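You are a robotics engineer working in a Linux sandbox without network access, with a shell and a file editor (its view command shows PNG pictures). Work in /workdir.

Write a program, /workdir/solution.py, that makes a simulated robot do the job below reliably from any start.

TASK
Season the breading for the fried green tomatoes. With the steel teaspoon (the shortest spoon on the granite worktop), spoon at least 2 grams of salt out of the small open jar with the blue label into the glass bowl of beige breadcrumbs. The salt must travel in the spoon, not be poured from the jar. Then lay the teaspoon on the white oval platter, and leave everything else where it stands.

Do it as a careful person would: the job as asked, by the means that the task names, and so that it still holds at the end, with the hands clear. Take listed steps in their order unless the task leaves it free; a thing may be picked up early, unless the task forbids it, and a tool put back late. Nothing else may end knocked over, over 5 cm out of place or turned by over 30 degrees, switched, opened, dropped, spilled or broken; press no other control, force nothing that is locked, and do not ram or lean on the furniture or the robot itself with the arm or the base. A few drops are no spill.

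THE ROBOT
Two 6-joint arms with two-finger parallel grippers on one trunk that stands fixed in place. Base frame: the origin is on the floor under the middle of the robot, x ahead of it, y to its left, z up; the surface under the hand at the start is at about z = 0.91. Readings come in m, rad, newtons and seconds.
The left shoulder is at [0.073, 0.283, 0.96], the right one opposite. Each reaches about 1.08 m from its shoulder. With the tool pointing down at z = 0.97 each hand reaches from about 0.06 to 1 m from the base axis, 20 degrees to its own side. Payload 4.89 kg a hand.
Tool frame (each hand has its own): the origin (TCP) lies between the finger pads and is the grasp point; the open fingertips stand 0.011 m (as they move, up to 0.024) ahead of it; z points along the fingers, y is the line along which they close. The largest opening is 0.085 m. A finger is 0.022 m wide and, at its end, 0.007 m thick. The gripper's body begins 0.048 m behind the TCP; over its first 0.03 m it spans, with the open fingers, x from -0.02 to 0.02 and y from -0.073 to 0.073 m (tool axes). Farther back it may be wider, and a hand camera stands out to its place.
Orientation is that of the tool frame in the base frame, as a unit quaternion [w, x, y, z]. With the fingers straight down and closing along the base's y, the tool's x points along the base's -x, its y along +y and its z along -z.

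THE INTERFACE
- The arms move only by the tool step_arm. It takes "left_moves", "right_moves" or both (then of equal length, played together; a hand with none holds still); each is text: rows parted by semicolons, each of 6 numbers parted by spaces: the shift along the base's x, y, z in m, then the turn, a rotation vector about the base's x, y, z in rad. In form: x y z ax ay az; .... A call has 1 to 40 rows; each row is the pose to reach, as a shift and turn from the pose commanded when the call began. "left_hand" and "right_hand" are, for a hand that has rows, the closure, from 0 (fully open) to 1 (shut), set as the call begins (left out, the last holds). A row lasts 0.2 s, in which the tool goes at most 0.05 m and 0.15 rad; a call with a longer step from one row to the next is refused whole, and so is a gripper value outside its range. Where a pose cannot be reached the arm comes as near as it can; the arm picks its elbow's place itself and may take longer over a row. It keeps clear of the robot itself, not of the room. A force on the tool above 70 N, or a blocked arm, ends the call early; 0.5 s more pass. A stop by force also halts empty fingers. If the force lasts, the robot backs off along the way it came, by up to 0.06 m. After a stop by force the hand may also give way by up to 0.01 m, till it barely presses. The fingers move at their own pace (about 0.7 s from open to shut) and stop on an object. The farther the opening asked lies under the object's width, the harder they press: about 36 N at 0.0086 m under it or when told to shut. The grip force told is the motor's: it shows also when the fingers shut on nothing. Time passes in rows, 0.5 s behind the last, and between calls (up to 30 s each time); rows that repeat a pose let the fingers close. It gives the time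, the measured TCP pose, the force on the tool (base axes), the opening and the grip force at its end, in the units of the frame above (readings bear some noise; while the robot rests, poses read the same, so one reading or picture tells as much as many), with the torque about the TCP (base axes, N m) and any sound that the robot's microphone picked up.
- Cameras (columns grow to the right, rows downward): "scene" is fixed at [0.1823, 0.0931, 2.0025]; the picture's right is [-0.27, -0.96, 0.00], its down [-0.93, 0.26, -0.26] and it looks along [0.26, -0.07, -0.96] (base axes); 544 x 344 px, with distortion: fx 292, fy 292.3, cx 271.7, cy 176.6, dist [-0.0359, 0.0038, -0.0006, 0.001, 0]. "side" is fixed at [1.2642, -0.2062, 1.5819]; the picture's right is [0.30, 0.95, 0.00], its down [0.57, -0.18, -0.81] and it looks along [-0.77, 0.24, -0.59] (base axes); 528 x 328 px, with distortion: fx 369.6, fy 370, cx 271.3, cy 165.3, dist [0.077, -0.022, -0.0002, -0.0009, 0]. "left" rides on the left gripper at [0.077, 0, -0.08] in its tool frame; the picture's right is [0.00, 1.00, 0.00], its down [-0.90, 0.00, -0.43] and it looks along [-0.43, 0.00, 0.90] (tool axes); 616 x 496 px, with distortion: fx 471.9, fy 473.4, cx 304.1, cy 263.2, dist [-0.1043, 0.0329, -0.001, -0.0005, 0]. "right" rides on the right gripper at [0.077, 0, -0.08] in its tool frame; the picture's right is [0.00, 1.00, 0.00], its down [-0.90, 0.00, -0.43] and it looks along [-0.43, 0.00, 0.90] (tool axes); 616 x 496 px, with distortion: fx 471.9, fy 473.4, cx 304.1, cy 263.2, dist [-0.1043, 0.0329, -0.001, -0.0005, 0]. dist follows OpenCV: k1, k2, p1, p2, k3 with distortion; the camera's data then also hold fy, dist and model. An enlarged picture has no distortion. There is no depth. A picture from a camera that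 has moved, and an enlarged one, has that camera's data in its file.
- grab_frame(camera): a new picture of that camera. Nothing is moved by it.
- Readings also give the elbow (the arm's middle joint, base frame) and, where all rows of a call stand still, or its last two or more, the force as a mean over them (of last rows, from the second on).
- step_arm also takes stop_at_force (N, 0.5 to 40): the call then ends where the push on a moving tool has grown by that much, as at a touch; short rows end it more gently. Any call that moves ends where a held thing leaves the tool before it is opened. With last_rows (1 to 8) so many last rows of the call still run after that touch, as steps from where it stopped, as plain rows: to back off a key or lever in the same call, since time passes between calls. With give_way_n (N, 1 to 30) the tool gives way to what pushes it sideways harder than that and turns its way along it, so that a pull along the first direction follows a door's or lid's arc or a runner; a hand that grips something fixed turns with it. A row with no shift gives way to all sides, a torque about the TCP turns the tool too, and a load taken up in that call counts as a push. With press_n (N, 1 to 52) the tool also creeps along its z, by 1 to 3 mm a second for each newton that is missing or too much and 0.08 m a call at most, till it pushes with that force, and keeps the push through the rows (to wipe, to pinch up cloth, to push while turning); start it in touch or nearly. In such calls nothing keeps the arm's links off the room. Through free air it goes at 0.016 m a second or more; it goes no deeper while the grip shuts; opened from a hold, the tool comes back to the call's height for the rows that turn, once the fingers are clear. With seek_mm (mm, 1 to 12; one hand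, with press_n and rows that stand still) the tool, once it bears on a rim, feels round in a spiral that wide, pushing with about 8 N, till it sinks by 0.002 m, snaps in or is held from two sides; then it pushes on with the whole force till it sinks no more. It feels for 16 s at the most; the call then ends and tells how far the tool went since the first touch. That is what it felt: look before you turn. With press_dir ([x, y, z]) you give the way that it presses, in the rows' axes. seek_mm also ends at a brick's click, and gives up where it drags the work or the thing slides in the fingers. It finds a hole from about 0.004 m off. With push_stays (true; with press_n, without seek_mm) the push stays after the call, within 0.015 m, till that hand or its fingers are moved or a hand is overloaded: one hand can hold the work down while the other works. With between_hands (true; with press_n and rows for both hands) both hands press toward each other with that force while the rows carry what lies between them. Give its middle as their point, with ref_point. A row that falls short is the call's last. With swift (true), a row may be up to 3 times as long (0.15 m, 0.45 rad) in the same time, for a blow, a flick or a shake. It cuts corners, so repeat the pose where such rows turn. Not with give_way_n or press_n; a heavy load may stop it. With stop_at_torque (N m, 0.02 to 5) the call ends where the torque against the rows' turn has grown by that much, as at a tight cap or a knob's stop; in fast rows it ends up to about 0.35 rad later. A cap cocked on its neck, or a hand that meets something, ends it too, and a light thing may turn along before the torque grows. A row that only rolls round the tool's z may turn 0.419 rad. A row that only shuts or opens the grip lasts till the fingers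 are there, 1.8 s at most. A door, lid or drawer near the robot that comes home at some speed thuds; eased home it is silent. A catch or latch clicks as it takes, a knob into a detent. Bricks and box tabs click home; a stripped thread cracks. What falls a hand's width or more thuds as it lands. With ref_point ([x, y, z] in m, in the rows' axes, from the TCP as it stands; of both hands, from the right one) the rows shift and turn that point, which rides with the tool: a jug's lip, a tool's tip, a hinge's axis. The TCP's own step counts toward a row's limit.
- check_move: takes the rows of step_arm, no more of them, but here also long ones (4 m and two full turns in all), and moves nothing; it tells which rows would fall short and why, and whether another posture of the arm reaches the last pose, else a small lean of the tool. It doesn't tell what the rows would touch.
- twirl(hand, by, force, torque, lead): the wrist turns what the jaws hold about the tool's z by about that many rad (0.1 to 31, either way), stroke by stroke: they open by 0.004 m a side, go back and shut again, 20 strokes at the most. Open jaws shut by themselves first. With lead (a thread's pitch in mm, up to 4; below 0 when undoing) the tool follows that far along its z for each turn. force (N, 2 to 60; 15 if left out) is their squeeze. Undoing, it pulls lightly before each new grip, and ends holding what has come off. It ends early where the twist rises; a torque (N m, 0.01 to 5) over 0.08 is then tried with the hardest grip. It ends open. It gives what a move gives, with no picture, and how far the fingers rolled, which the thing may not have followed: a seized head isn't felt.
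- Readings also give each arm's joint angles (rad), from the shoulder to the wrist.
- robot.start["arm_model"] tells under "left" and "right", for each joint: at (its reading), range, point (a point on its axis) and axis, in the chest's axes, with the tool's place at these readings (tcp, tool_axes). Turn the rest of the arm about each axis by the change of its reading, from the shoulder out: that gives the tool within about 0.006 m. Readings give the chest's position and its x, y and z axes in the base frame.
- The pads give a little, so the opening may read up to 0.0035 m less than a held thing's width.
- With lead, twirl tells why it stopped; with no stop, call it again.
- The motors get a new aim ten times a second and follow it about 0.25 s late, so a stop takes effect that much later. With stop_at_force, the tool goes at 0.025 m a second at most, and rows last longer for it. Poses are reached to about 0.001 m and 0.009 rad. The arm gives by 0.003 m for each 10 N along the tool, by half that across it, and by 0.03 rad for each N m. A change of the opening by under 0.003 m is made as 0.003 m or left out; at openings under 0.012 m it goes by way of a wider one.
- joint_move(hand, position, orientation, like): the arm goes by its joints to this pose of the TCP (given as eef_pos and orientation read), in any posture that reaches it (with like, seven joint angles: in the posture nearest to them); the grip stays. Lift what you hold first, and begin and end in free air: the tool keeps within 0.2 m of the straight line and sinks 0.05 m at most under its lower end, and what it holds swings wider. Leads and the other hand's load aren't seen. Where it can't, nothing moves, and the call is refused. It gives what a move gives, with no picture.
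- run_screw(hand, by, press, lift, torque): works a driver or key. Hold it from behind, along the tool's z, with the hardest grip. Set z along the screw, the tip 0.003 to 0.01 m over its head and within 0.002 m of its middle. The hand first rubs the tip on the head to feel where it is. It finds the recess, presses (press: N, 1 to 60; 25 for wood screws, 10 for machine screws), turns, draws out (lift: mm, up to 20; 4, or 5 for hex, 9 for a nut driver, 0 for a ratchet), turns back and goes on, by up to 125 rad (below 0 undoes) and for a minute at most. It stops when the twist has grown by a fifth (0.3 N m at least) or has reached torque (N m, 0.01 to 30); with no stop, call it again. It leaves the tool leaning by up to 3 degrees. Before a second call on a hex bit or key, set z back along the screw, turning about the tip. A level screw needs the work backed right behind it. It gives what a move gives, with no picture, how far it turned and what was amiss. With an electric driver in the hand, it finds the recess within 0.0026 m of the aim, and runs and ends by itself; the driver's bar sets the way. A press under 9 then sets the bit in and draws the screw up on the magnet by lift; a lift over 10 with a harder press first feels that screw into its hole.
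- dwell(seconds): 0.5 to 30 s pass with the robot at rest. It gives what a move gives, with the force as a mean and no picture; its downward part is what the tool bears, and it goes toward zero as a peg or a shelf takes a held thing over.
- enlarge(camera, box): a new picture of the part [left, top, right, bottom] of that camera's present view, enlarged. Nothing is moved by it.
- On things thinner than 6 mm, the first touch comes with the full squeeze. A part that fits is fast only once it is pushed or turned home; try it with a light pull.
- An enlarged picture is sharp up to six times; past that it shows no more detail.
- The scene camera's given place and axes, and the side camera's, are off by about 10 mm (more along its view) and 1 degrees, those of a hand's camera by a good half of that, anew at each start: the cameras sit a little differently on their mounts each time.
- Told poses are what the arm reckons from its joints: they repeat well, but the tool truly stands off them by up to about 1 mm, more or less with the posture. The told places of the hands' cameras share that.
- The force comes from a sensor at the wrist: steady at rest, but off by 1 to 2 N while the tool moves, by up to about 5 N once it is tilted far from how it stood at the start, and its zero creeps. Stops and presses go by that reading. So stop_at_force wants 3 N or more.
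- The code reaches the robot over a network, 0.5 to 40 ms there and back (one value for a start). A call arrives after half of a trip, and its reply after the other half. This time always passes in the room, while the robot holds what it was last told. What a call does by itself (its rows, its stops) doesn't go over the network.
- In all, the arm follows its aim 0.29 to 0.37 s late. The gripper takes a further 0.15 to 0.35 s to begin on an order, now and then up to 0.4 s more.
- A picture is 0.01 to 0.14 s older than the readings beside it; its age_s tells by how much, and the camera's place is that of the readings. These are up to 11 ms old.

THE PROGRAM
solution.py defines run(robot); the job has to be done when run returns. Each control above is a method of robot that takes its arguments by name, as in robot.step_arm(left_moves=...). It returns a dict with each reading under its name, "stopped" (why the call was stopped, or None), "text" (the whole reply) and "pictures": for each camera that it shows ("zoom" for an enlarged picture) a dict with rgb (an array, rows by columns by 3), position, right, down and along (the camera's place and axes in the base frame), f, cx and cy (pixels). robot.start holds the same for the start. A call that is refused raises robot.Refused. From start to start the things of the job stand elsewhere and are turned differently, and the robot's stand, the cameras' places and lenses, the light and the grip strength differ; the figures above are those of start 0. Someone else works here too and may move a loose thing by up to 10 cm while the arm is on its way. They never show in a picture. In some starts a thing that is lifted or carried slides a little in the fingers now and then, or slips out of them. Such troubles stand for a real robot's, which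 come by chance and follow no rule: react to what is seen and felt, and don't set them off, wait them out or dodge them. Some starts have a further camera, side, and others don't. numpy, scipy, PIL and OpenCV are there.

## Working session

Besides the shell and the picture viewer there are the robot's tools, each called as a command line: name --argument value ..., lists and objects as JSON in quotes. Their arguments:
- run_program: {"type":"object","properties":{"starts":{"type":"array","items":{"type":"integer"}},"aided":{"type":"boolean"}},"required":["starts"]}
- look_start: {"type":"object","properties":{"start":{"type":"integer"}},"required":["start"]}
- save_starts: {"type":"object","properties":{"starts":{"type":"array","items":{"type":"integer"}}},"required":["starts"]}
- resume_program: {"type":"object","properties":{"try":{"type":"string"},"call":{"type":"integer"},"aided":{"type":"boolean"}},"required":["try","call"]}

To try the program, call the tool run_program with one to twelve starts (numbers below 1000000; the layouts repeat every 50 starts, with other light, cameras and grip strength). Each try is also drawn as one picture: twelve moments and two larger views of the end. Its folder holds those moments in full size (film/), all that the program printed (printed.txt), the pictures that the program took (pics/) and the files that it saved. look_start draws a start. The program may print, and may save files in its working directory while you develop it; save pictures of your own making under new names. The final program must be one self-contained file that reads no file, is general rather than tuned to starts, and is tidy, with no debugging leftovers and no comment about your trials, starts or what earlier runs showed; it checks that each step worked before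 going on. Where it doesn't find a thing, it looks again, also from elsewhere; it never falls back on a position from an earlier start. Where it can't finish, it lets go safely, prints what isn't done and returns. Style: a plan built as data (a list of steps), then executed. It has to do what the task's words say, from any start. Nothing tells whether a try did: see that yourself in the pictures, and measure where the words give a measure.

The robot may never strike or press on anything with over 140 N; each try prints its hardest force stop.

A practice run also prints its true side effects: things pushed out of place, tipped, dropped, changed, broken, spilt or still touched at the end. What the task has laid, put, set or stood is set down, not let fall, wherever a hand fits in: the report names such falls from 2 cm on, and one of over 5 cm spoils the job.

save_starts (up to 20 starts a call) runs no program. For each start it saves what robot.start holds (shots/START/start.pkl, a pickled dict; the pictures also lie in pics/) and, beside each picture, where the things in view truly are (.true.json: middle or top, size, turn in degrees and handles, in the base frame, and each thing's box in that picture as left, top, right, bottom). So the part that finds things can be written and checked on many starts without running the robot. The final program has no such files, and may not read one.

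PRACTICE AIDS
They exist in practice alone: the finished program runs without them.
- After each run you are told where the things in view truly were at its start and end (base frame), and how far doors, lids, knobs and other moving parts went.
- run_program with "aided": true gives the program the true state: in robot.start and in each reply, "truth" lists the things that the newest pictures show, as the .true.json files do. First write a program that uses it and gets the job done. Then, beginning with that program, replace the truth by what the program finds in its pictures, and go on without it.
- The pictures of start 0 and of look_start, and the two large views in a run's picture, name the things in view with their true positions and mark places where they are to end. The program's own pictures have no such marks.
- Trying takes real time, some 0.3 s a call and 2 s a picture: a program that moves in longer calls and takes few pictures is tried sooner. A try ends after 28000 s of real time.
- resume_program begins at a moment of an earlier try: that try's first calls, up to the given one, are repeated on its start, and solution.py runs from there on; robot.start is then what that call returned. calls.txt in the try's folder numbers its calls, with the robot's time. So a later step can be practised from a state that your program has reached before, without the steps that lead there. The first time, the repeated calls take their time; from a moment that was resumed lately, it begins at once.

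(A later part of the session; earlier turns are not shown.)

```bash
cd /workdir && wc -l src/*.py && cat src/a_head.py src/b_arm.py
```

```text
  116 src/a_head.py
  234 src/b_arm.py
  114 src/c_eye.py
   64 src/d_calib.py
  241 src/e_find.py
  390 src/f_job.py
 1159 total
"""Spoon salt from the open jar into the bowl of breadcrumbs, then lay the teaspoon on the platter.

One hand does the work and finds everything with its own camera; the other waits high up.
Lengths are in metres. Headings, pitches and rolls are in degrees.
"""
from collections import namedtuple
from itertools import product

import cv2
import numpy as np
from scipy import fft, ndimage
from scipy.optimize import least_squares, minimize
from scipy.spatial.transform import Rotation

# ------------------------------------------------------------------ the things

WORKTOP_Z = 0.91

# The teaspoon as it lies: distance from the tip, half width, height of the upper edge.
SPOON_SHAPE = np.array([
    [0, 3.0, 9.8], [2, 6.2, 9.7], [6, 9.0, 9.6], [11, 11.7, 9.6], [16, 13.4, 9.7],
    [21, 14.3, 9.8], [26, 14.5, 9.9], [31, 13.9, 10.0], [36, 12.1, 10.2], [41, 8.7, 10.6],
    [44, 4.9, 11.2], [47, 2.6, 12.2], [52, 2.1, 13.0], [60, 2.2, 12.3], [70, 2.5, 10.4],
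    [80, 2.9, 8.2], [90, 3.4, 6.1], [100, 3.8, 4.0], [110, 4.1, 2.4], [120, 4.3, 1.5],
    [130, 4.4, 1.4], [137, 3.8, 2.0], [140, 1.0, 2.4]]) / 1000
SPOON_LENGTH = 0.14
SPOON_BOWL_LENGTH = 0.045
SPOON_TIP_HEIGHT = 0.0096

JAR_RADIUS, JAR_HEIGHT, JAR_RING_HEIGHT = 0.030, 0.064, 0.0475
BOWL_RADIUS, BOWL_HEIGHT = 0.102, 0.092
CRUMBS_RADIUS, CRUMBS_HEIGHT = 0.083, 0.029
PLATTER_AXES, PLATTER_HEIGHT, PLATTER_FLOOR = (0.18, 0.123), 0.028, 0.006

UP = np.array([0.0, 0.0, 1.0])


class Trouble(Exception):
    """A step did not work."""


class Dropped(Trouble):
    """The spoon has left the fingers."""


# ------------------------------------------------------------------ geometry

# Where a frame is to stand: x along the heading and z up, then pitched down and rolled.
Pose = namedtuple("Pose", "point heading pitch roll", defaults=(0.0, 0.0))
# A frame that rides on the tool: its origin and axes in the tool's frame.
Frame = namedtuple("Frame", "origin axes")
# An upright cylinder that the hand keeps out of.
Obstacle = namedtuple("Obstacle", "centre radius top")


def attitude(heading, pitch=0.0, roll=0.0):
    return Rotation.from_euler("ZYX", [heading, pitch, roll], degrees=True).as_matrix()


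def ahead(heading):
    return attitude(heading)[:, 0]


def bearing(start, end):
    return np.degrees(np.arctan2(end[1] - start[1], end[0] - start[0]))


def at_height(point, z):
    return np.array([point[0], point[1], z])


def gap(a, b):
    """Distance between two points, seen from above."""
    return np.hypot(a[0] - b[0], a[1] - b[1])


def rotation_vector(matrix):
    return Rotation.from_matrix(matrix).as_rotvec()


def raised(pose, by):
    return pose._replace(point=pose.point + by * UP)


def turned(pose, by, distance):
    """A pose turned about the upright through a point that far behind its origin."""
    heading = pose.heading + by
    return pose._replace(point=pose.point + distance * (ahead(heading) - ahead(pose.heading)), heading=heading)


def angle_between(a, b):
    return abs((a - b + 180) % 360 - 180)


def tool_for(frame, pose):
    """The tool's place and axes that put a frame in a pose."""
    tool = attitude(*pose[1:]) @ frame.axes.T
    return pose.point - tool @ frame.origin, tool


def pose_of(frame, place, tool):
    """The pose that a frame has with the tool at this place and with these axes."""
    return Pose(place + tool @ frame.origin, *Rotation.from_matrix(tool @ frame.axes).as_euler("ZYX", degrees=True))


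# Pitch 0 has the fingers straight down and the camera on the heading's side of them.
HAND = Frame(np.zeros(3), np.diag([1.0, -1.0, -1.0]))


def grip_frame(distance, lean, facing):
    """The spoon's tip frame when the fingers stand on the worktop that far from the tip."""
    axes = HAND.axes @ attitude(0, lean) @ attitude(facing)
    fingertip = np.array([-0.011 * np.sign(lean), 0.0, 0.024])
    return Frame(fingertip + axes @ [distance, 0.0, SPOON_TIP_HEIGHT], axes)


# ------------------------------------------------------------------ the arms

class Chain:
    """Kinematics of one arm."""

    TURNING = [0, 1, 3, 4, 5, 6]

    def __init__(self, start, side):
        model = start["arm_model"][side]
        chest = np.array(start["chest position"])
        self.zero = np.array(model["at"])[self.TURNING]
        self.points = np.array(model["point"])[self.TURNING] + chest
        axes = np.array(model["axis"])[self.TURNING]
        self.axes = axes / np.linalg.norm(axes, axis=1, keepdims=True)
        self.tcp = np.array(model["tcp"]) + chest
        self.tool = Rotation.from_matrix(np.array(model["tool_axes"]).T).as_matrix()
        self.low, self.high = (np.array(model["range"])[self.TURNING] + [0.04, -0.04]).T
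        # Turned farther out, the shoulder would meet the worktop; leaning back, the elbow the room.
        self.low[:3] = np.maximum(self.low[:3], [-0.1, -0.85, 0.3])
        self.low[4], self.high[4] = 0.3, np.pi - 0.3

    def forward(self, angles):
        """The tool's place and axes, and each joint's point and axis."""
        turns = Rotation.from_rotvec(self.axes * (angles - self.zero)[:, None]).as_matrix()
        turned, shift, points, axes = np.eye(3), np.zeros(3), [], []
        for point, axis, turn in zip(self.points, self.axes, turns):
            points.append(turned @ point + shift)
            axes.append(turned @ axis)
            shift = shift + turned @ (point - turn @ point)
            turned = turned @ turn
        return turned @ self.tcp + shift, turned @ self.tool, np.array(points), np.array(axes)

    def solve(self, place, tool, angles):
        """Joint angles near the given ones that reach the pose, or None."""
        for _ in range(20):
            now, now_tool, points, axes = self.forward(angles)
            error = np.r_[place - now, 0.3 * rotation_vector(tool @ now_tool.T)]
            if np.linalg.norm(error) < 5e-4:
                return angles
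            jacobian = np.vstack([np.cross(axes, now - points).T, 0.3 * axes.T])
            step = np.linalg.solve(jacobian.T @ jacobian + 1e-5 * np.eye(6), jacobian.T @ error)
            angles = angles + step * min(1.0, 0.3 / np.abs(step).max())
        return None

    def posture(self, place, tool):
        """The joint angles that reach the pose with the elbow up, or None."""
        foot, angles = self.points[0], self.zero.copy()
        angles[0] += self.axes[0, 2] * np.radians(bearing(foot, place) - bearing(foot, self.tcp))
        _, now_tool, _, axes = self.forward(angles)
        angles[5] += rotation_vector(tool @ now_tool.T) @ axes[5]
        angles = self.solve(place, tool, angles)
        if angles is None:
            return None
        angles[5] = (angles[5] + np.pi) % (2 * np.pi) - np.pi
        return angles if ((angles >= self.low) & (angles <= self.high)).all() else None


def hand_hull():
    """Points on the half-open hand and its camera, in the tool's frame."""
    sections = [(0.011, 0.021, 0.024), (0.011, 0.027, 0.010), (0.013, 0.036, -0.008), (0.015, 0.046, -0.027),
                (0.017, 0.058, -0.05), (0.018, 0.068, -0.075), (0.03, 0.03, -0.107), (0.03, 0.03, -0.18)]
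    points = [(i * x, j * y, z) for x, y, z in sections for i in (-1, 1) for j in (-1, 0, 1)]
    points += [(x, y, z) for x, z in ((-0.056, -0.088), (0.087, -0.088), (0.098, -0.11))
               for y in (-0.017, 0.017)]
    return np.array(points)


class Arm:
    """One arm: plans paths for a frame on its tool, checks them and moves along them."""

    HULL = hand_hull()
    WRIST_RADIUS = 0.06
    MARGIN = 0.004

    def __init__(self, job, side):
        self.job, self.robot, self.side = job, job.robot, side
        self.chain = Chain(self.robot.start, side)
        self.eye = Eye(self)
        self.held = None    # the frame of the spoon's tip while it is in the fingers

    def read(self, name):
        return self.job.readings[f"{self.side}_{name}"]

    def tool(self):
        w, x, y, z = self.read("orientation")
        return np.array(self.read("eef_pos")), Rotation.from_quat([x, y, z, w]).as_matrix()

    def angles(self):
        return np.array(self.read("joint angles"))[Chain.TURNING]

    def where(self, frame):
        return pose_of(frame, *self.tool())

    def outward(self, point):
        """The heading from this arm's foot to a point."""
        return bearing(self.chain.points[0], point)

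    def lowest(self, place, tool):
        """The height of the lowest point of the hand and of what it holds."""
        points = np.vstack([self.HULL, self.held.origin]) if self.held else self.HULL
        return (place + points @ tool.T)[:, 2].min()

    def room(self, place, tool, angles):
        """The least distance from the hand and the wrist to an obstacle."""
        wrist = np.vstack([self.chain.forward(angles)[2][3:], place - 0.242 * tool[:, 2]])
        points = np.vstack([place + self.HULL @ tool.T, wrist])
        radii = np.r_[np.zeros(len(self.HULL)), np.full(len(wrist), self.WRIST_RADIUS)]
        least = wrist[:, 2].min() - self.WRIST_RADIUS - self.job.worktop - PLATTER_HEIGHT
        for obstacle in self.job.obstacles():
            beside = np.linalg.norm(points[:, :2] - obstacle.centre[:2], axis=1) - obstacle.radius
            least = min(least, (np.maximum(beside, points[:, 2] - obstacle.top) - radii).min())
        return least

    def can_hold(self, frame, poses, margin=MARGIN):
        """Whether the arm can take each of the poses, wherever it comes from."""
        for pose in poses:
            place, tool = tool_for(frame, pose)
            angles = self.chain.posture(place, tool)
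            if angles is None or self.room(place, tool, angles) < margin:
                return False
        return True

    def is_free(self, rows):
        """Whether the joints can follow the rows, clear of what is known and of the robot itself."""
        angles = self.angles()
        low, high = np.minimum(self.chain.low, angles) - 0.02, np.maximum(self.chain.high, angles) + 0.02
        room = min(self.MARGIN, self.room(*self.tool(), angles)) - 0.002
        for place, tool in rows:
            reached = self.chain.solve(place, tool, angles)
            if reached is None or np.abs(reached - angles).max() > 0.5:
                return False
            angles = reached
            if (angles < low).any() or (angles > high).any() or self.room(place, tool, angles) < room:
                return False
        some = rows[::-1][::len(rows) // 40 + 1][::-1]
        return "fall short" not in self.robot.check_move(**{f"{self.side}_moves": self.row_text(some)})["text"]

    @staticmethod
    def rows_along(tool_at, step, turn):
        """Tool poses, one a row, along a path that is given as a function from 0 to 1."""
        fine = [tool_at(t) for t in np.linspace(0, 1, 13)]
        shift = max(np.linalg.norm(b[0] - a[0]) for a, b in zip(fine, fine[1:]))
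        swing = max(np.linalg.norm(rotation_vector(b[1] @ a[1].T)) for a, b in zip(fine, fine[1:]))
        count = int(np.ceil(12 * max(shift / step, np.degrees(swing) / turn, 0.01)))
        return [tool_at(k / count) for k in range(1, count + 1)]

    def straight(self, frame, poses, step=0.04, turn=7.0):
        """Rows that take the frame straight through the poses; None if no way round is free."""
        start = self.where(frame)
        windings = sorted(range(-720, 721, 360), key=lambda w: abs(poses[0].heading + w - start.heading))
        for winding in windings[:2]:
            keys = [np.r_[start.point, start[1:]]]
            keys += [np.r_[pose.point, pose.heading + winding, pose[2:]] for pose in poses]
            rows = []
            for a, b in zip(keys, keys[1:]):
                def tool_at(t, a=a, b=b):
                    values = a + (b - a) * t
                    return tool_for(frame, Pose(values[:3], *values[3:]))
                rows += self.rows_along(tool_at, step, turn)
            if self.is_free(rows):
                return rows
        return None

    def by_joints(self, frame, pose):
        """Rows that turn the joints evenly to a pose, lifted where they would dip; None if not free."""
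        goal = tool_for(frame, pose)
        start, end = self.angles(), self.chain.posture(*goal)
        floor = min(self.lowest(*self.tool()), self.lowest(*goal))

        def tool_at(t):
            place, tool = self.chain.forward(start + (end - start) * t)[:2]
            return place + UP * max(0.0, floor - self.lowest(place, tool)), tool

        rows = self.rows_along(tool_at, 0.035, 7.0)
        return rows if self.is_free(rows) else None

    def row_text(self, rows):
        place, tool = self.tool()
        lines, last = [], np.zeros(3)
        for point, axes in rows:
            turn = rotation_vector(axes @ tool.T)
            if np.linalg.norm(turn - last) > np.pi:
                turn *= 1 - 2 * np.pi / np.linalg.norm(turn)
            lines.append(" ".join(f"{value:.5f}" for value in np.r_[point - place, turn]))
            last = turn
        return "; ".join(lines)

    def follow(self, rows, closure=None, touch=None, settle=2):
        """Runs the rows. With touch (N), returns whether a touch ended them."""
        turns = [np.linalg.norm(rotation_vector(b[1] @ a[1].T)) for a, b in zip(rows, rows[1:])]
        rows_per_call = int(min(37, 2.8 / max(turns + [0.01])))
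        for part in np.array_split(np.arange(len(rows)), -(-len(rows) // rows_per_call)):
            chunk = [rows[i] for i in part]
            order = {f"{self.side}_moves": self.row_text(chunk + chunk[-1:] * (0 if touch else settle))}
            if closure is not None:
                order[f"{self.side}_hand"] = closure
            if touch:
                order["stop_at_force"] = touch
            self.job.readings = reply = self.robot.step_arm(**order)
            self.job.check_grip()
            if reply["stopped"] and touch:
                return True
            if reply["stopped"]:
                raise Trouble(f"the {self.side} arm was stopped: {reply['stopped']}")
            if np.linalg.norm(self.tool()[0] - chunk[-1][0]) > 0.008:
                raise Trouble(f"the {self.side} arm fell short of its aim")
        return False

    def move(self, frame, poses, step=0.04, turn=7.0, **how):
        """Goes straight through the poses."""
        rows = self.straight(frame, poses, step, turn)
        if rows is None:
            raise Trouble(f"the {self.side} arm finds no free way")
        return self.follow(rows, **how)

    def travel(self, frame, poses, **how):
        """Goes to the first of the poses that it has a free way to, and returns that pose or None."""
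        for pose in poses:
            if self.can_hold(frame, [pose]):
                rows = self.straight(frame, [pose]) or self.by_joints(frame, pose)
                if rows:
                    self.follow(rows, **how)
                    return pose
        return None

    def rise(self, frame, height, step=0.02):
        start = self.where(frame)
        if start.point[2] < height - 0.005:
            self.move(frame, [start._replace(point=at_height(start.point, height))], step, settle=0)

    def set_fingers(self, closure):
        self.follow([self.tool()], closure=closure)
```

```bash
cd /workdir && cat src/f_job.py; cat build.sh dev_log.py lg.sh
```

```text
# ------------------------------------------------------------------ the job

WANTED_GRAMS, AIMED_GRAMS = 2.0, 3.3    # the second allows for a misjudged spoonful
HALF_OPEN, SHUT = 0.7, 1.0
ON_EDGE = 0.0038                        # a smaller opening means that the spoon has rolled on its side
TOUCH = 4.0                             # N
CLEAR = 0.125                           # height at which hand and spoon pass over jar and bowl

Grip = namedtuple("Grip", "distance lean facing", defaults=(0, 0))
# Leaning back, the hand can tip the spoon steeply into the jar, and the camera sees into its bowl.
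WORKING_GRIP = Grip(0.092, 30)
TURNING_GRIPS = [Grip(0.092), Grip(0.092, 0, 180), Grip(0.092, 15), Grip(0.092, -15), Grip(0.07), Grip(0.07, 0, 180)]
PRESSING_GRIPS = [Grip(0.115, 30), Grip(0.12), Grip(0.12, 0, 180), Grip(0.115, -15)]

# The hand that is not needed waits here.
PARKED = Pose(np.array([0.24, -0.42, 1.61]), 180, 38, 36)
# Spots that are looked at in turn; together they cover the worktop within reach.
LOOKOUTS = [(0.36, 0.22), (0.76, 0.14), (0.38, -0.14), (0.62, -0.08), (0.36, -0.34), (0.42, 0.48), (0.72, 0.42),
            (0.42, 0.04)]

# The way of the spoon's tip through the jar: ahead of its axis (mm), over the worktop (mm), pitch.
INTO_JAR = [(15, 84, 10), (12, 56, 40), (-2, 44, 70), (-6, 28, 80)]
THROUGH_SALT = [(-5, 6.5, 78), (8, 6.5, 65), (22.5, 6.5, 54), (22.5, 20, 45), (22.5, 30, 37.5), (22.5, 40, 28.5),
                (22.5, 50, 18.5), (22.5, 60, 9), (20, 84, -8)]
# A stroke leaves a hollow, so one after another takes these headings past the arm's own.
SCOOPING_TURNS = (105, 165, 75)
# With the tip here, the camera sees spoon and jar side by side.
BESIDE_JAR = np.array([0.04, 0.058, CLEAR])
# The tip's way over the middle of the crumbs: over the worktop (mm), heading past the arm's own, pitch, roll.
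OVER_BOWL = (130, 32, -8, 0)
TIPPING = [(95, 42, 20, -20), (70, 62, 65, -70)]


class Job:
    """What is known of the scene and of the work done, and the actions that the plan calls."""

    def __init__(self, robot):
        self.robot, self.readings = robot, robot.start
        self.worktop = WORKTOP_Z
        self.arm, self.idle_arm = Arm(self, "left"), Arm(self, "right")
        self.eye = self.arm.eye
        self.seen = {}              # each thing's pose when it was last seen
        self.resting_place = None   # a free place for the spoon, where the working grip has reached it
        self.parked = self.calibrated = self.laid = False
        self.unsettled = self.grip_is_good = self.dipping = self.loaded = False
        self.strokes, self.added = 0, 0.0

    # -------------------------------------------------------------- state

    @property
    def held(self):
        return self.arm.held

    @property
    def spoon_waits(self):
        return self.calibrated and not (self.held or self.laid)

    @property
    def seasoned(self):
        return self.added >= AIMED_GRAMS

    def obstacles(self):
        sizes = {CRUMBS: (BOWL_RADIUS, BOWL_HEIGHT)}
        if not self.dipping:
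            sizes[JAR] = (JAR_RADIUS, JAR_HEIGHT)
        return [Obstacle(self.seen[thing].point, radius, self.worktop + height)
                for thing, (radius, height) in sizes.items() if thing in self.seen]

    def from_platter(self, spoon):
        """How far out each point of the spoon lies, where the platter's middle is 0 and its rim 1."""
        platter = self.seen[PLATTER]
        points = (placed(TEASPOON.outline, spoon) - platter.point) @ attitude(platter.heading)
        return np.linalg.norm(points[:, :2] / PLATTER_AXES, axis=1)

    def from_jar(self, spoon):
        return min(gap(point, self.seen[JAR].point) for point in placed(TEASPOON.outline, spoon)) - JAR_RADIUS

    def has_room(self, spoon):
        return self.from_jar(spoon) > 0.008 and self.from_platter(spoon).min() > 1.05

    def check_grip(self):
        left = "left the tool" in (self.readings["stopped"] or "") or self.arm.read("gripper_width") < 0.0012
        if self.held and left:
            self.release(self.arm.where(self.held))
            raise Dropped("the teaspoon slipped out of the fingers")

    def release(self, pose):
        self.seen[TEASPOON], self.arm.held, self.loaded, self.unsettled = pose, None, False, True

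    # -------------------------------------------------------------- looking

    def get_clear(self):
        """Goes straight up till hand and spoon are above jar and bowl."""
        place, tool = self.arm.tool()
        self.arm.rise(HAND, place[2] + self.worktop + CLEAR - 0.025 - self.arm.lowest(place, tool))
        self.dipping = False

    def look_down(self, spot, distance=0.44):
        """A view of a spot from above, with the least turn of the wrist; None if out of reach."""
        self.get_clear()
        target = at_height(spot, self.worktop)
        now, outward = self.arm.where(self.eye.frame).heading, self.arm.outward(target)
        headings = sorted(outward + np.arange(60, 301, 30), key=lambda heading: angle_between(heading, now))
        pitches = (0,) if self.loaded else (0, -15, 15)
        return self.eye.look_at(target, distance, [(heading, pitch) for pitch in pitches for heading in headings])

    def notice(self, thing, view):
        """Looks for a thing in the present view and keeps its pose."""
        floor = self.worktop
        if thing is TEASPOON and self.calibrated and self.from_platter(self.seen[thing]).mean() < 1:
            floor += PLATTER_FLOOR
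        pose = thing.find(view, floor) if view else None
        if pose and thing is TEASPOON and view.origin[2] > floor + 0.3:
            pose = thing.find(self.eye.enlarge(placed(thing.outline, pose), 30), floor, pose.point, 0.17)
        if pose:
            self.seen[thing] = pose
        return pose

    def search(self, things):
        """Finds things anew: first round where they last were, then all over the worktop."""
        last = [self.seen[thing].point for thing in things if thing in self.seen]
        spots = last + sorted(LOOKOUTS, key=lambda spot: gap(spot, last[0])) if last else LOOKOUTS
        for distance, spot in product((0.44, 0.32), spots):
            view = self.look_down(spot, distance)
            things = [thing for thing in things if not self.notice(thing, view)]
            if not things:
                return
        raise Trouble("could not find the " + " and the ".join(thing.name for thing in things))

    def hover(self, thing, pose_over, tolerance):
        """Brings the spoon over a thing till a fresh look finds the thing where it was expected."""
        for _ in range(5):
            expected, pose = self.seen[thing], pose_over(self.seen[thing])
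            self.carry_to(pose)
            if not self.notice(thing, self.eye.take()):
                self.search([thing])
            elif gap(self.seen[thing].point, expected.point) < tolerance:
                return pose
        raise Trouble(f"the {thing.name} does not stay where it is seen")

    def inspect_spoon(self):
        """Measures how the spoon sits in the fingers, and returns the grams of salt on it."""
        view = self.eye.enlarge(placed(HELD_SPOON.outline, self.arm.where(self.held)), 45)
        tool, wanted = self.eye.tool_of(view), grip_frame(*WORKING_GRIP)
        grip = HELD_SPOON.grip_seen(view, tool, wanted) if self.arm.read("gripper_width") > ON_EDGE else None
        if grip is None:
            self.grip_is_good = False
            return 0.0
        self.arm.held = grip
        slide, _, sag = wanted.axes.T @ (grip.origin - wanted.origin)
        roll = np.degrees(rotation_vector(wanted.axes.T @ grip.axes)[0])
        self.grip_is_good = -0.005 < slide < 0.01 and -0.016 < sag < 0.008 and abs(roll) < 10
        return HELD_SPOON.grams(view, pose_of(grip, *tool))

    # -------------------------------------------------------------- handling the spoon

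    def can_take(self, spoon, grip, margin=Arm.MARGIN):
        spoon = spoon._replace(roll=0.0)
        return self.arm.can_hold(grip_frame(*grip), [spoon, raised(spoon, CLEAR)], margin)

    def come_down(self, grip):
        """Brings the half-open fingers just over the spoon's handle, looking on the way; returns its pose."""
        frame, spoon = grip_frame(*grip), self.seen[TEASPOON]._replace(roll=0.0)
        # An upright hand has to stand nearer to the spoon's bowl to see all of it.
        watching = grip_frame(*grip._replace(distance=min(grip.distance, 0.055 + grip.lean / 800)))
        self.get_clear()
        if not any(self.arm.travel(f, [raised(spoon, CLEAR)], closure=HALF_OPEN) for f in (watching, frame)):
            raise Trouble("no free way to the teaspoon")
        for heights in [(0.03,), (0.012,)] if grip is WORKING_GRIP else [(CLEAR, 0.012)]:
            expected, view = spoon, self.eye.take()
            self.notice(JAR, view)
            if not self.notice(TEASPOON, view):
                self.unsettled = True
                raise Trouble("the teaspoon is not to be seen where it was")
            spoon = self.seen[TEASPOON]._replace(roll=0.0)
            if gap(spoon.point, expected.point) > 0.012 or angle_between(spoon.heading, expected.heading) > 8:
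                raise Trouble("the teaspoon has moved")
            self.arm.move(frame, [raised(spoon, height) for height in heights], step=0.02)
        return spoon

    def touch_down(self, frame, pose, depth=0.012):
        if not self.arm.move(frame, [raised(pose, -depth)], step=0.001, touch=TOUCH):
            raise Trouble("felt nothing under the hand")

    def pinch(self, grip):
        """Shuts the fingers on the spoon's handle, just off what it lies on."""
        frame, spoon = grip_frame(*grip), self.come_down(grip)
        self.touch_down(frame, spoon)
        self.arm.move(frame, [raised(self.arm.where(frame), 0.001)])
        self.arm.set_fingers(SHUT)
        if not 0.0015 < self.arm.read("gripper_width") < 0.011:
            self.arm.set_fingers(HALF_OPEN)
            self.unsettled = True
            raise Trouble("the fingers missed the teaspoon's handle")
        self.arm.held, self.grip_is_good = frame, False

    def carry_to(self, pose):
        self.get_clear()
        if self.loaded:
            self.arm.move(self.held, [pose], step=0.025, turn=6)
        elif not self.arm.travel(self.held, [pose]):
            raise Trouble("no free way for the teaspoon")

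    def first_in_reach(self, places, height):
        """The first place that the spoon can be lowered to; tip first, if it has sagged too far to lie level."""
        for pitch, place in product((0, 8, 16, 24), places):
            pose = place._replace(pitch=pitch)
            if self.arm.can_hold(self.held, [pose, raised(pose, height)]):
                return pose
        raise Trouble("no place for the teaspoon is in reach")

    def set_down(self, pose):
        """Lowers the spoon from above the pose till it lies, and lets go."""
        self.arm.move(self.held, [raised(pose, 0.016)], step=0.02)
        self.touch_down(self.held, pose, depth=0.02 + 0.0016 * pose.pitch)
        self.release(pose._replace(pitch=0.0))
        self.arm.set_fingers(HALF_OPEN)
        self.get_clear()

    def in_jar(self, jar, heading, stations):
        return [Pose(jar.point + ahead(heading) * out / 1000 + UP * height / 1000, heading, pitch)
                for out, height, pitch in stations]

    def in_bowl(self, bowl, stations):
        outward = self.arm.outward(bowl.point)
        poses = [Pose(bowl.point + UP * height / 1000, outward + turn, pitch, roll)
                 for height, turn, pitch, roll in stations]
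        return [pose._replace(point=pose.point + attitude(*pose[1:]) @ [0.012, 0, 0]) for pose in poses]

    # -------------------------------------------------------------- the plan's actions

    def park_idle_arm(self):
        for arm in (self.idle_arm, self.arm):
            arm.rise(HAND, self.worktop + 0.32, step=0.04)
        if not self.idle_arm.travel(HAND, [PARKED]):
            raise Trouble("no free way for the idle arm")
        self.parked = True

    def survey(self):
        self.search([thing for thing in (TEASPOON, JAR, CRUMBS, PLATTER) if thing not in self.seen])

    def calibrate(self):
        spoon, jar = self.seen[TEASPOON].point, self.seen[JAR].point
        views = []
        for spot in (at_height(spoon + share * (jar - spoon), self.worktop) for share in (0.3, 0.6)):
            outward = self.arm.outward(spot)
            for turn, pitch, distance in ((105, 0, 0.42), (60, 10, 0.25), (130, -10, 0.3), (210, 25, 0.25)):
                aims = [(outward + turn + more, pitch + lean) for more in (0, -30, 30) for lean in (0, 10, -10)]
                views.append(self.eye.look_at(spot, distance, aims))
            views = [view for view in views if view]
            measured = measure_mount(views, spot) if len(views) > 2 else None
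            if measured:
                self.eye.mount_error, self.worktop = measured
                self.calibrated = True
                for thing in (TEASPOON, JAR):
                    self.seen[thing] = thing.find(views[0], self.worktop) or self.seen[thing]
                return
        raise Trouble("the camera's views of the worktop do not agree")

    def settle_spoon(self):
        """Finds the spoon anew. If it rests on one side of its bowl, a touch on the handle rights it."""
        self.search([TEASPOON])
        spoon = self.seen[TEASPOON]
        grip = next((grip for grip in PRESSING_GRIPS if self.can_take(spoon, grip)), None)
        if grip and abs(spoon.roll) > 10 and not self.seasoned:
            frame, spoon = grip_frame(*grip), self.come_down(grip)
            self.arm.set_fingers(SHUT)
            self.touch_down(frame, spoon)
            self.arm.move(frame, [raised(spoon, 0.012)], step=0.003)
        self.unsettled = False

    def turn_spoon(self):
        """Lays the spoon another way round where the working grip is out of reach or room."""
        spoon = self.seen[TEASPOON]._replace(roll=0.0)
        for by, grip in product((40, -40, 180, 160, -160, 140, -140, 120, -120, 90, -90, 60, -60), TURNING_GRIPS):
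            goal = turned(spoon, by, SPOON_LENGTH / 2)
            nearby = [turned(goal, more, SPOON_LENGTH / 2) for more in (-6, 6)]
            if (self.has_room(goal) and self.can_take(spoon, grip) and self.can_take(goal, grip)
                    and all(self.can_take(pose, WORKING_GRIP, margin=0.012) for pose in nearby)):
                break
        else:
            raise Trouble("there is no room to take the teaspoon")
        self.pinch(grip)
        self.carry_to(raised(goal, CLEAR))
        self.set_down(goal)

    def take_spoon(self):
        self.pinch(WORKING_GRIP)
        self.resting_place = self.resting_place or self.seen[TEASPOON]._replace(roll=0.0)
        self.get_clear()
        self.inspect_spoon()

    def put_spoon_back(self):
        place = self.resting_place or self.seen[TEASPOON]._replace(roll=0.0)
        shifts = [(0, 0, 0), (0, -0.05, 0), (0.05, 0, 0), (0, 0.05, 0), (0, -0.1, 0)]
        places = [place._replace(point=place.point + shift) for shift in shifts]
        pose = self.first_in_reach([place for place in places if self.has_room(place)] or places, CLEAR)
        self.carry_to(raised(pose, CLEAR))
        self.set_down(pose)

    def fill_spoon(self):
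        def beside(jar):
            for turn in sorted(range(60, 211, 15), key=lambda turn: abs(turn - SCOOPING_TURNS[self.strokes % 3])):
                heading = self.arm.outward(jar.point) + turn
                poses = [Pose(jar.point + attitude(heading) @ BESIDE_JAR, heading)]
                if self.arm.can_hold(self.held, poses + self.in_jar(jar, heading, INTO_JAR + THROUGH_SALT), -0.01):
                    return poses[0]
            raise Trouble("the jar is out of reach")

        pose = self.hover(JAR, beside, 0.01)
        self.inspect_spoon()
        if not self.grip_is_good:
            raise Trouble("the teaspoon has shifted in the fingers")
        self.dipping, self.strokes = True, self.strokes + 1
        self.arm.move(self.held, self.in_jar(self.seen[JAR], pose.heading, INTO_JAR), step=0.016, settle=0)
        self.arm.move(self.held, self.in_jar(self.seen[JAR], pose.heading, THROUGH_SALT), step=0.005, turn=4, settle=0)
        self.loaded = True
        self.arm.move(self.held, [pose._replace(pitch=THROUGH_SALT[-1][2])], step=0.02)
        self.dipping = False
        self.inspect_spoon()

    def empty_spoon(self):
        self.hover(CRUMBS, lambda bowl: self.in_bowl(bowl, [OVER_BOWL])[0], 0.015)
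        before = self.inspect_spoon()
        poses = self.in_bowl(self.seen[CRUMBS], TIPPING + TIPPING[:1] + [OVER_BOWL])
        self.arm.move(self.held, poses[:2], step=0.02, turn=6, settle=3)
        self.loaded, self.added = False, self.added + before
        self.arm.move(self.held, poses[2:])
        self.added -= min(before, self.inspect_spoon())

    def lay_spoon(self):
        def place_on(platter):
            rest = platter.point + UP * (PLATTER_FLOOR + SPOON_TIP_HEIGHT)
            places = [Pose(rest + shift * ahead(platter.heading) + SPOON_LENGTH / 2 * ahead(heading), heading)
                      for heading in platter.heading + np.array([0, 180, 30, 210, -30, 150, 60, 240, -60, 120])
                      for shift in (0, 0.03, -0.03)]
            return self.first_in_reach(places, 0.24)

        self.hover(PLATTER, lambda platter: raised(place_on(platter), 0.24), 0.015)
        self.inspect_spoon()
        self.set_down(place_on(self.seen[PLATTER]))
        self.search([PLATTER, TEASPOON])
        self.unsettled, self.laid = False, self.from_platter(self.seen[TEASPOON]).max() < 0.9

    def let_go(self):
        """Leaves things safe: the spoon laid down, the hand up."""
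        for action in (self.put_spoon_back, self.get_clear) if self.held else (self.get_clear,):
            try:
                action()
            except (Trouble, self.robot.Refused) as trouble:
                print(f"Could not {action.__name__.replace('_', ' ')}: {trouble}.")


# ------------------------------------------------------------------ the plan

# The first step that is due and has tries left is done next, so a slip or a thin spoonful leads back by itself.
Step = namedtuple("Step", "name action due tries")

PLAN = [
    Step("park the idle arm", Job.park_idle_arm, lambda job: not job.parked, 2),
    Step("find the things", Job.survey, lambda job: len(job.seen) < 4, 2),
    Step("measure the camera's mount", Job.calibrate, lambda job: len(job.seen) == 4 and not job.calibrated, 2),
    Step("find and right the teaspoon", Job.settle_spoon, lambda job: job.spoon_waits and job.unsettled, 30),
    Step("turn the teaspoon within reach", Job.turn_spoon,
         lambda job: job.spoon_waits and not job.can_take(job.seen[TEASPOON], WORKING_GRIP), 10),
    Step("take the teaspoon", Job.take_spoon, lambda job: job.spoon_waits, 24),
    Step("empty the teaspoon over the breadcrumbs", Job.empty_spoon, lambda job: job.loaded, 12),
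    Step("put the teaspoon down for a new grip", Job.put_spoon_back,
         lambda job: job.held and not (job.grip_is_good or job.seasoned), 10),
    Step("fill the teaspoon with salt", Job.fill_spoon, lambda job: job.held and not job.seasoned, 14),
    Step("lay the teaspoon on the platter", Job.lay_spoon, lambda job: job.held, 5),
]


def run(robot):
    job = Job(robot)
    tries = {step: step.tries for step in PLAN}
    while step := next((step for step in PLAN if tries[step] and step.due(job)), None):
        tries[step] -= 1
        try:
            step.action(job)
        except (Trouble, robot.Refused) as trouble:
            print(f"While trying to {step.name}: {trouble}.")
    job.let_go()
    print(f"About {job.added:.1f} g of salt went into the breadcrumbs.")
    if job.added < WANTED_GRAMS:
        print(f"Not done: that is less than {WANTED_GRAMS:.0f} g.")
    print("The teaspoon lies on the platter." if job.laid else "Not done: the teaspoon is not on the platter.")


#!/bin/bash
cd /workdir; if [ "$1" = final ]; then cat src/[a-w]_*.py > solution.py; else cat src/[a-w]_*.py dev_log.py $2 > solution.py; fi; python3 -m py_compile solution.py && wc -l solution.py


# ---- development logging
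import pickle,time
ALIAS={'bowl of breadcrumbs':'crumb bowl','platter':'serving platter'}
def truth(job,name):
    for t in job.robot.truth:
        if t['name']==ALIAS.get(name,name):return t
class Spy:
    def __init__(s,robot): s.r=robot;s.start=robot.start;s.Refused=robot.Refused;s.truth=list(robot.start.get('truth') or []);s.n=0;s.tag='';s.log=open('log.txt','w');s.w=open('w.txt','w')
    def say(s,*a):print(s.n,*a,file=s.log,flush=True)
    def __getattr__(s,name):
        f=getattr(s.r,name)
        def g(**kw):
            r=f(**kw);s.n+=1;j=s.job
            if r.get('truth'):
                names={t['name'] for t in r['truth']}
                s.truth=list(r['truth'])+[t for t in s.truth if t['name'] not in names]
            if r.get('pictures'):
                tag=s.tag+('_zoom' if name=='enlarge' else '')
                pickle.dump(dict(pic=list(r['pictures'].values())[0],truth=s.truth,tag=tag,mount=j.eye.mount_error,worktop=j.worktop,balance=np.exp(-np.median(j.eye.casts,0)),grip=j.arm.held and tuple(j.arm.held),eye=(j.eye.origin,j.eye.axes)),open(f'p{s.n:03d}_{tag}.pkl','wb'))
            if r.get('stopped') and 'as much as was asked' not in r['stopped']:print('STOP',s.n,r['stopped'][:150] if 'left the tool' not in r['stopped'] else '',np.round(r['left_eef_pos'],2))
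            if name=='check_move' and 'fall short' in r['text']:s.say('CHECK',r['text'][:300])
            if name=='step_arm' and j.arm.held:print(s.n,'t=%.1f'%r['t'],s.tag,r['left_gripper_width'],r['left_grip_force'],np.round(r['left_eef_pos'],3),r['left_force'],file=s.w,flush=True)
            if r.get('sound') : print('SOUND',s.n,r['sound'])
            return r
        return g
_init=Job.__init__
def _i(self,robot):robot.job=self;_init(self,robot)
Job.__init__=_i
_notice=Job.notice
def _n(self,thing,view):
    p=_notice(self,thing,view);t=truth(self,thing.name);e=''
    if p and t:
        c=p.point-(0.07*ahead(p.heading) if thing is TEASPOON else 0);e=np.round((c-t['centre'])[:2]*1000,1).tolist()
        if thing is TEASPOON:e+=[round(float((p.heading-t['yaw']+180)%360-180),1),'tilt',t['tilt'],round(float(p.roll))]
    self.robot.say('notice',thing.name,p and (p.point.round(3).tolist(),round(float(p.heading))),e);return p
Job.notice=_n
_insp=Job.inspect_spoon
def _s(self):
    old=self.robot.tag;self.robot.tag+='_held';g=self.lastg=_insp(self);self.robot.tag=old;w=grip_frame(*WORKING_GRIP);t=truth(self,'teaspoon');P=self.arm.where(self.arm.held);e=''
    if t:
        c=placed(np.array([-0.07,0,-0.0026]),P);e=f"err {np.round(attitude(*P[1:]).T@(np.array(t['centre'])-c)*1000,1)} tilt {t['tilt']} vs {P.pitch:.1f} jar {truth(self,'salt jar')['centre']} {truth(self,'salt jar')['tilt']}"
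    self.robot.say('held',np.round(w.axes.T@(self.arm.held.origin-w.origin)*1000,1),f'score {HELD_SPOON.score:.2f} g {g:.2f} w',self.arm.read('gripper_width'),self.arm.read('grip_force'),e);return g
Job.inspect_spoon=_s
def _wrap(step):
    def act(job):
        job.robot.tag=step.action.__name__;job.robot.say('==',step.name,'t=%.0f'%job.readings['t']);STEPS.append(step.action.__name__.split('_')[0])
        try:step.action(job)
        except Exception as e:job.robot.say('!!',repr(e));raise
        finally:
            if step.action is Job.fill_spoon:STEPS[-1]+='(%.1f)'%getattr(job,'lastg',0)
    return step._replace(action=act)
STEPS=[];PLAN[:]=map(_wrap,PLAN)
_run=run
def run(robot):
    try:_run(Spy(robot))
    finally:print(*STEPS[3:])
#!/bin/bash
# lg.sh run [from] [lines]
grep -v "None $" runs/$1/log.txt | awk -v f=${2:-27} '$1>=f' | head -${3:-60} | cut -c1-170 | sed 's/ the teaspoon//; s/notice //; s/ jar \[.*//'
```

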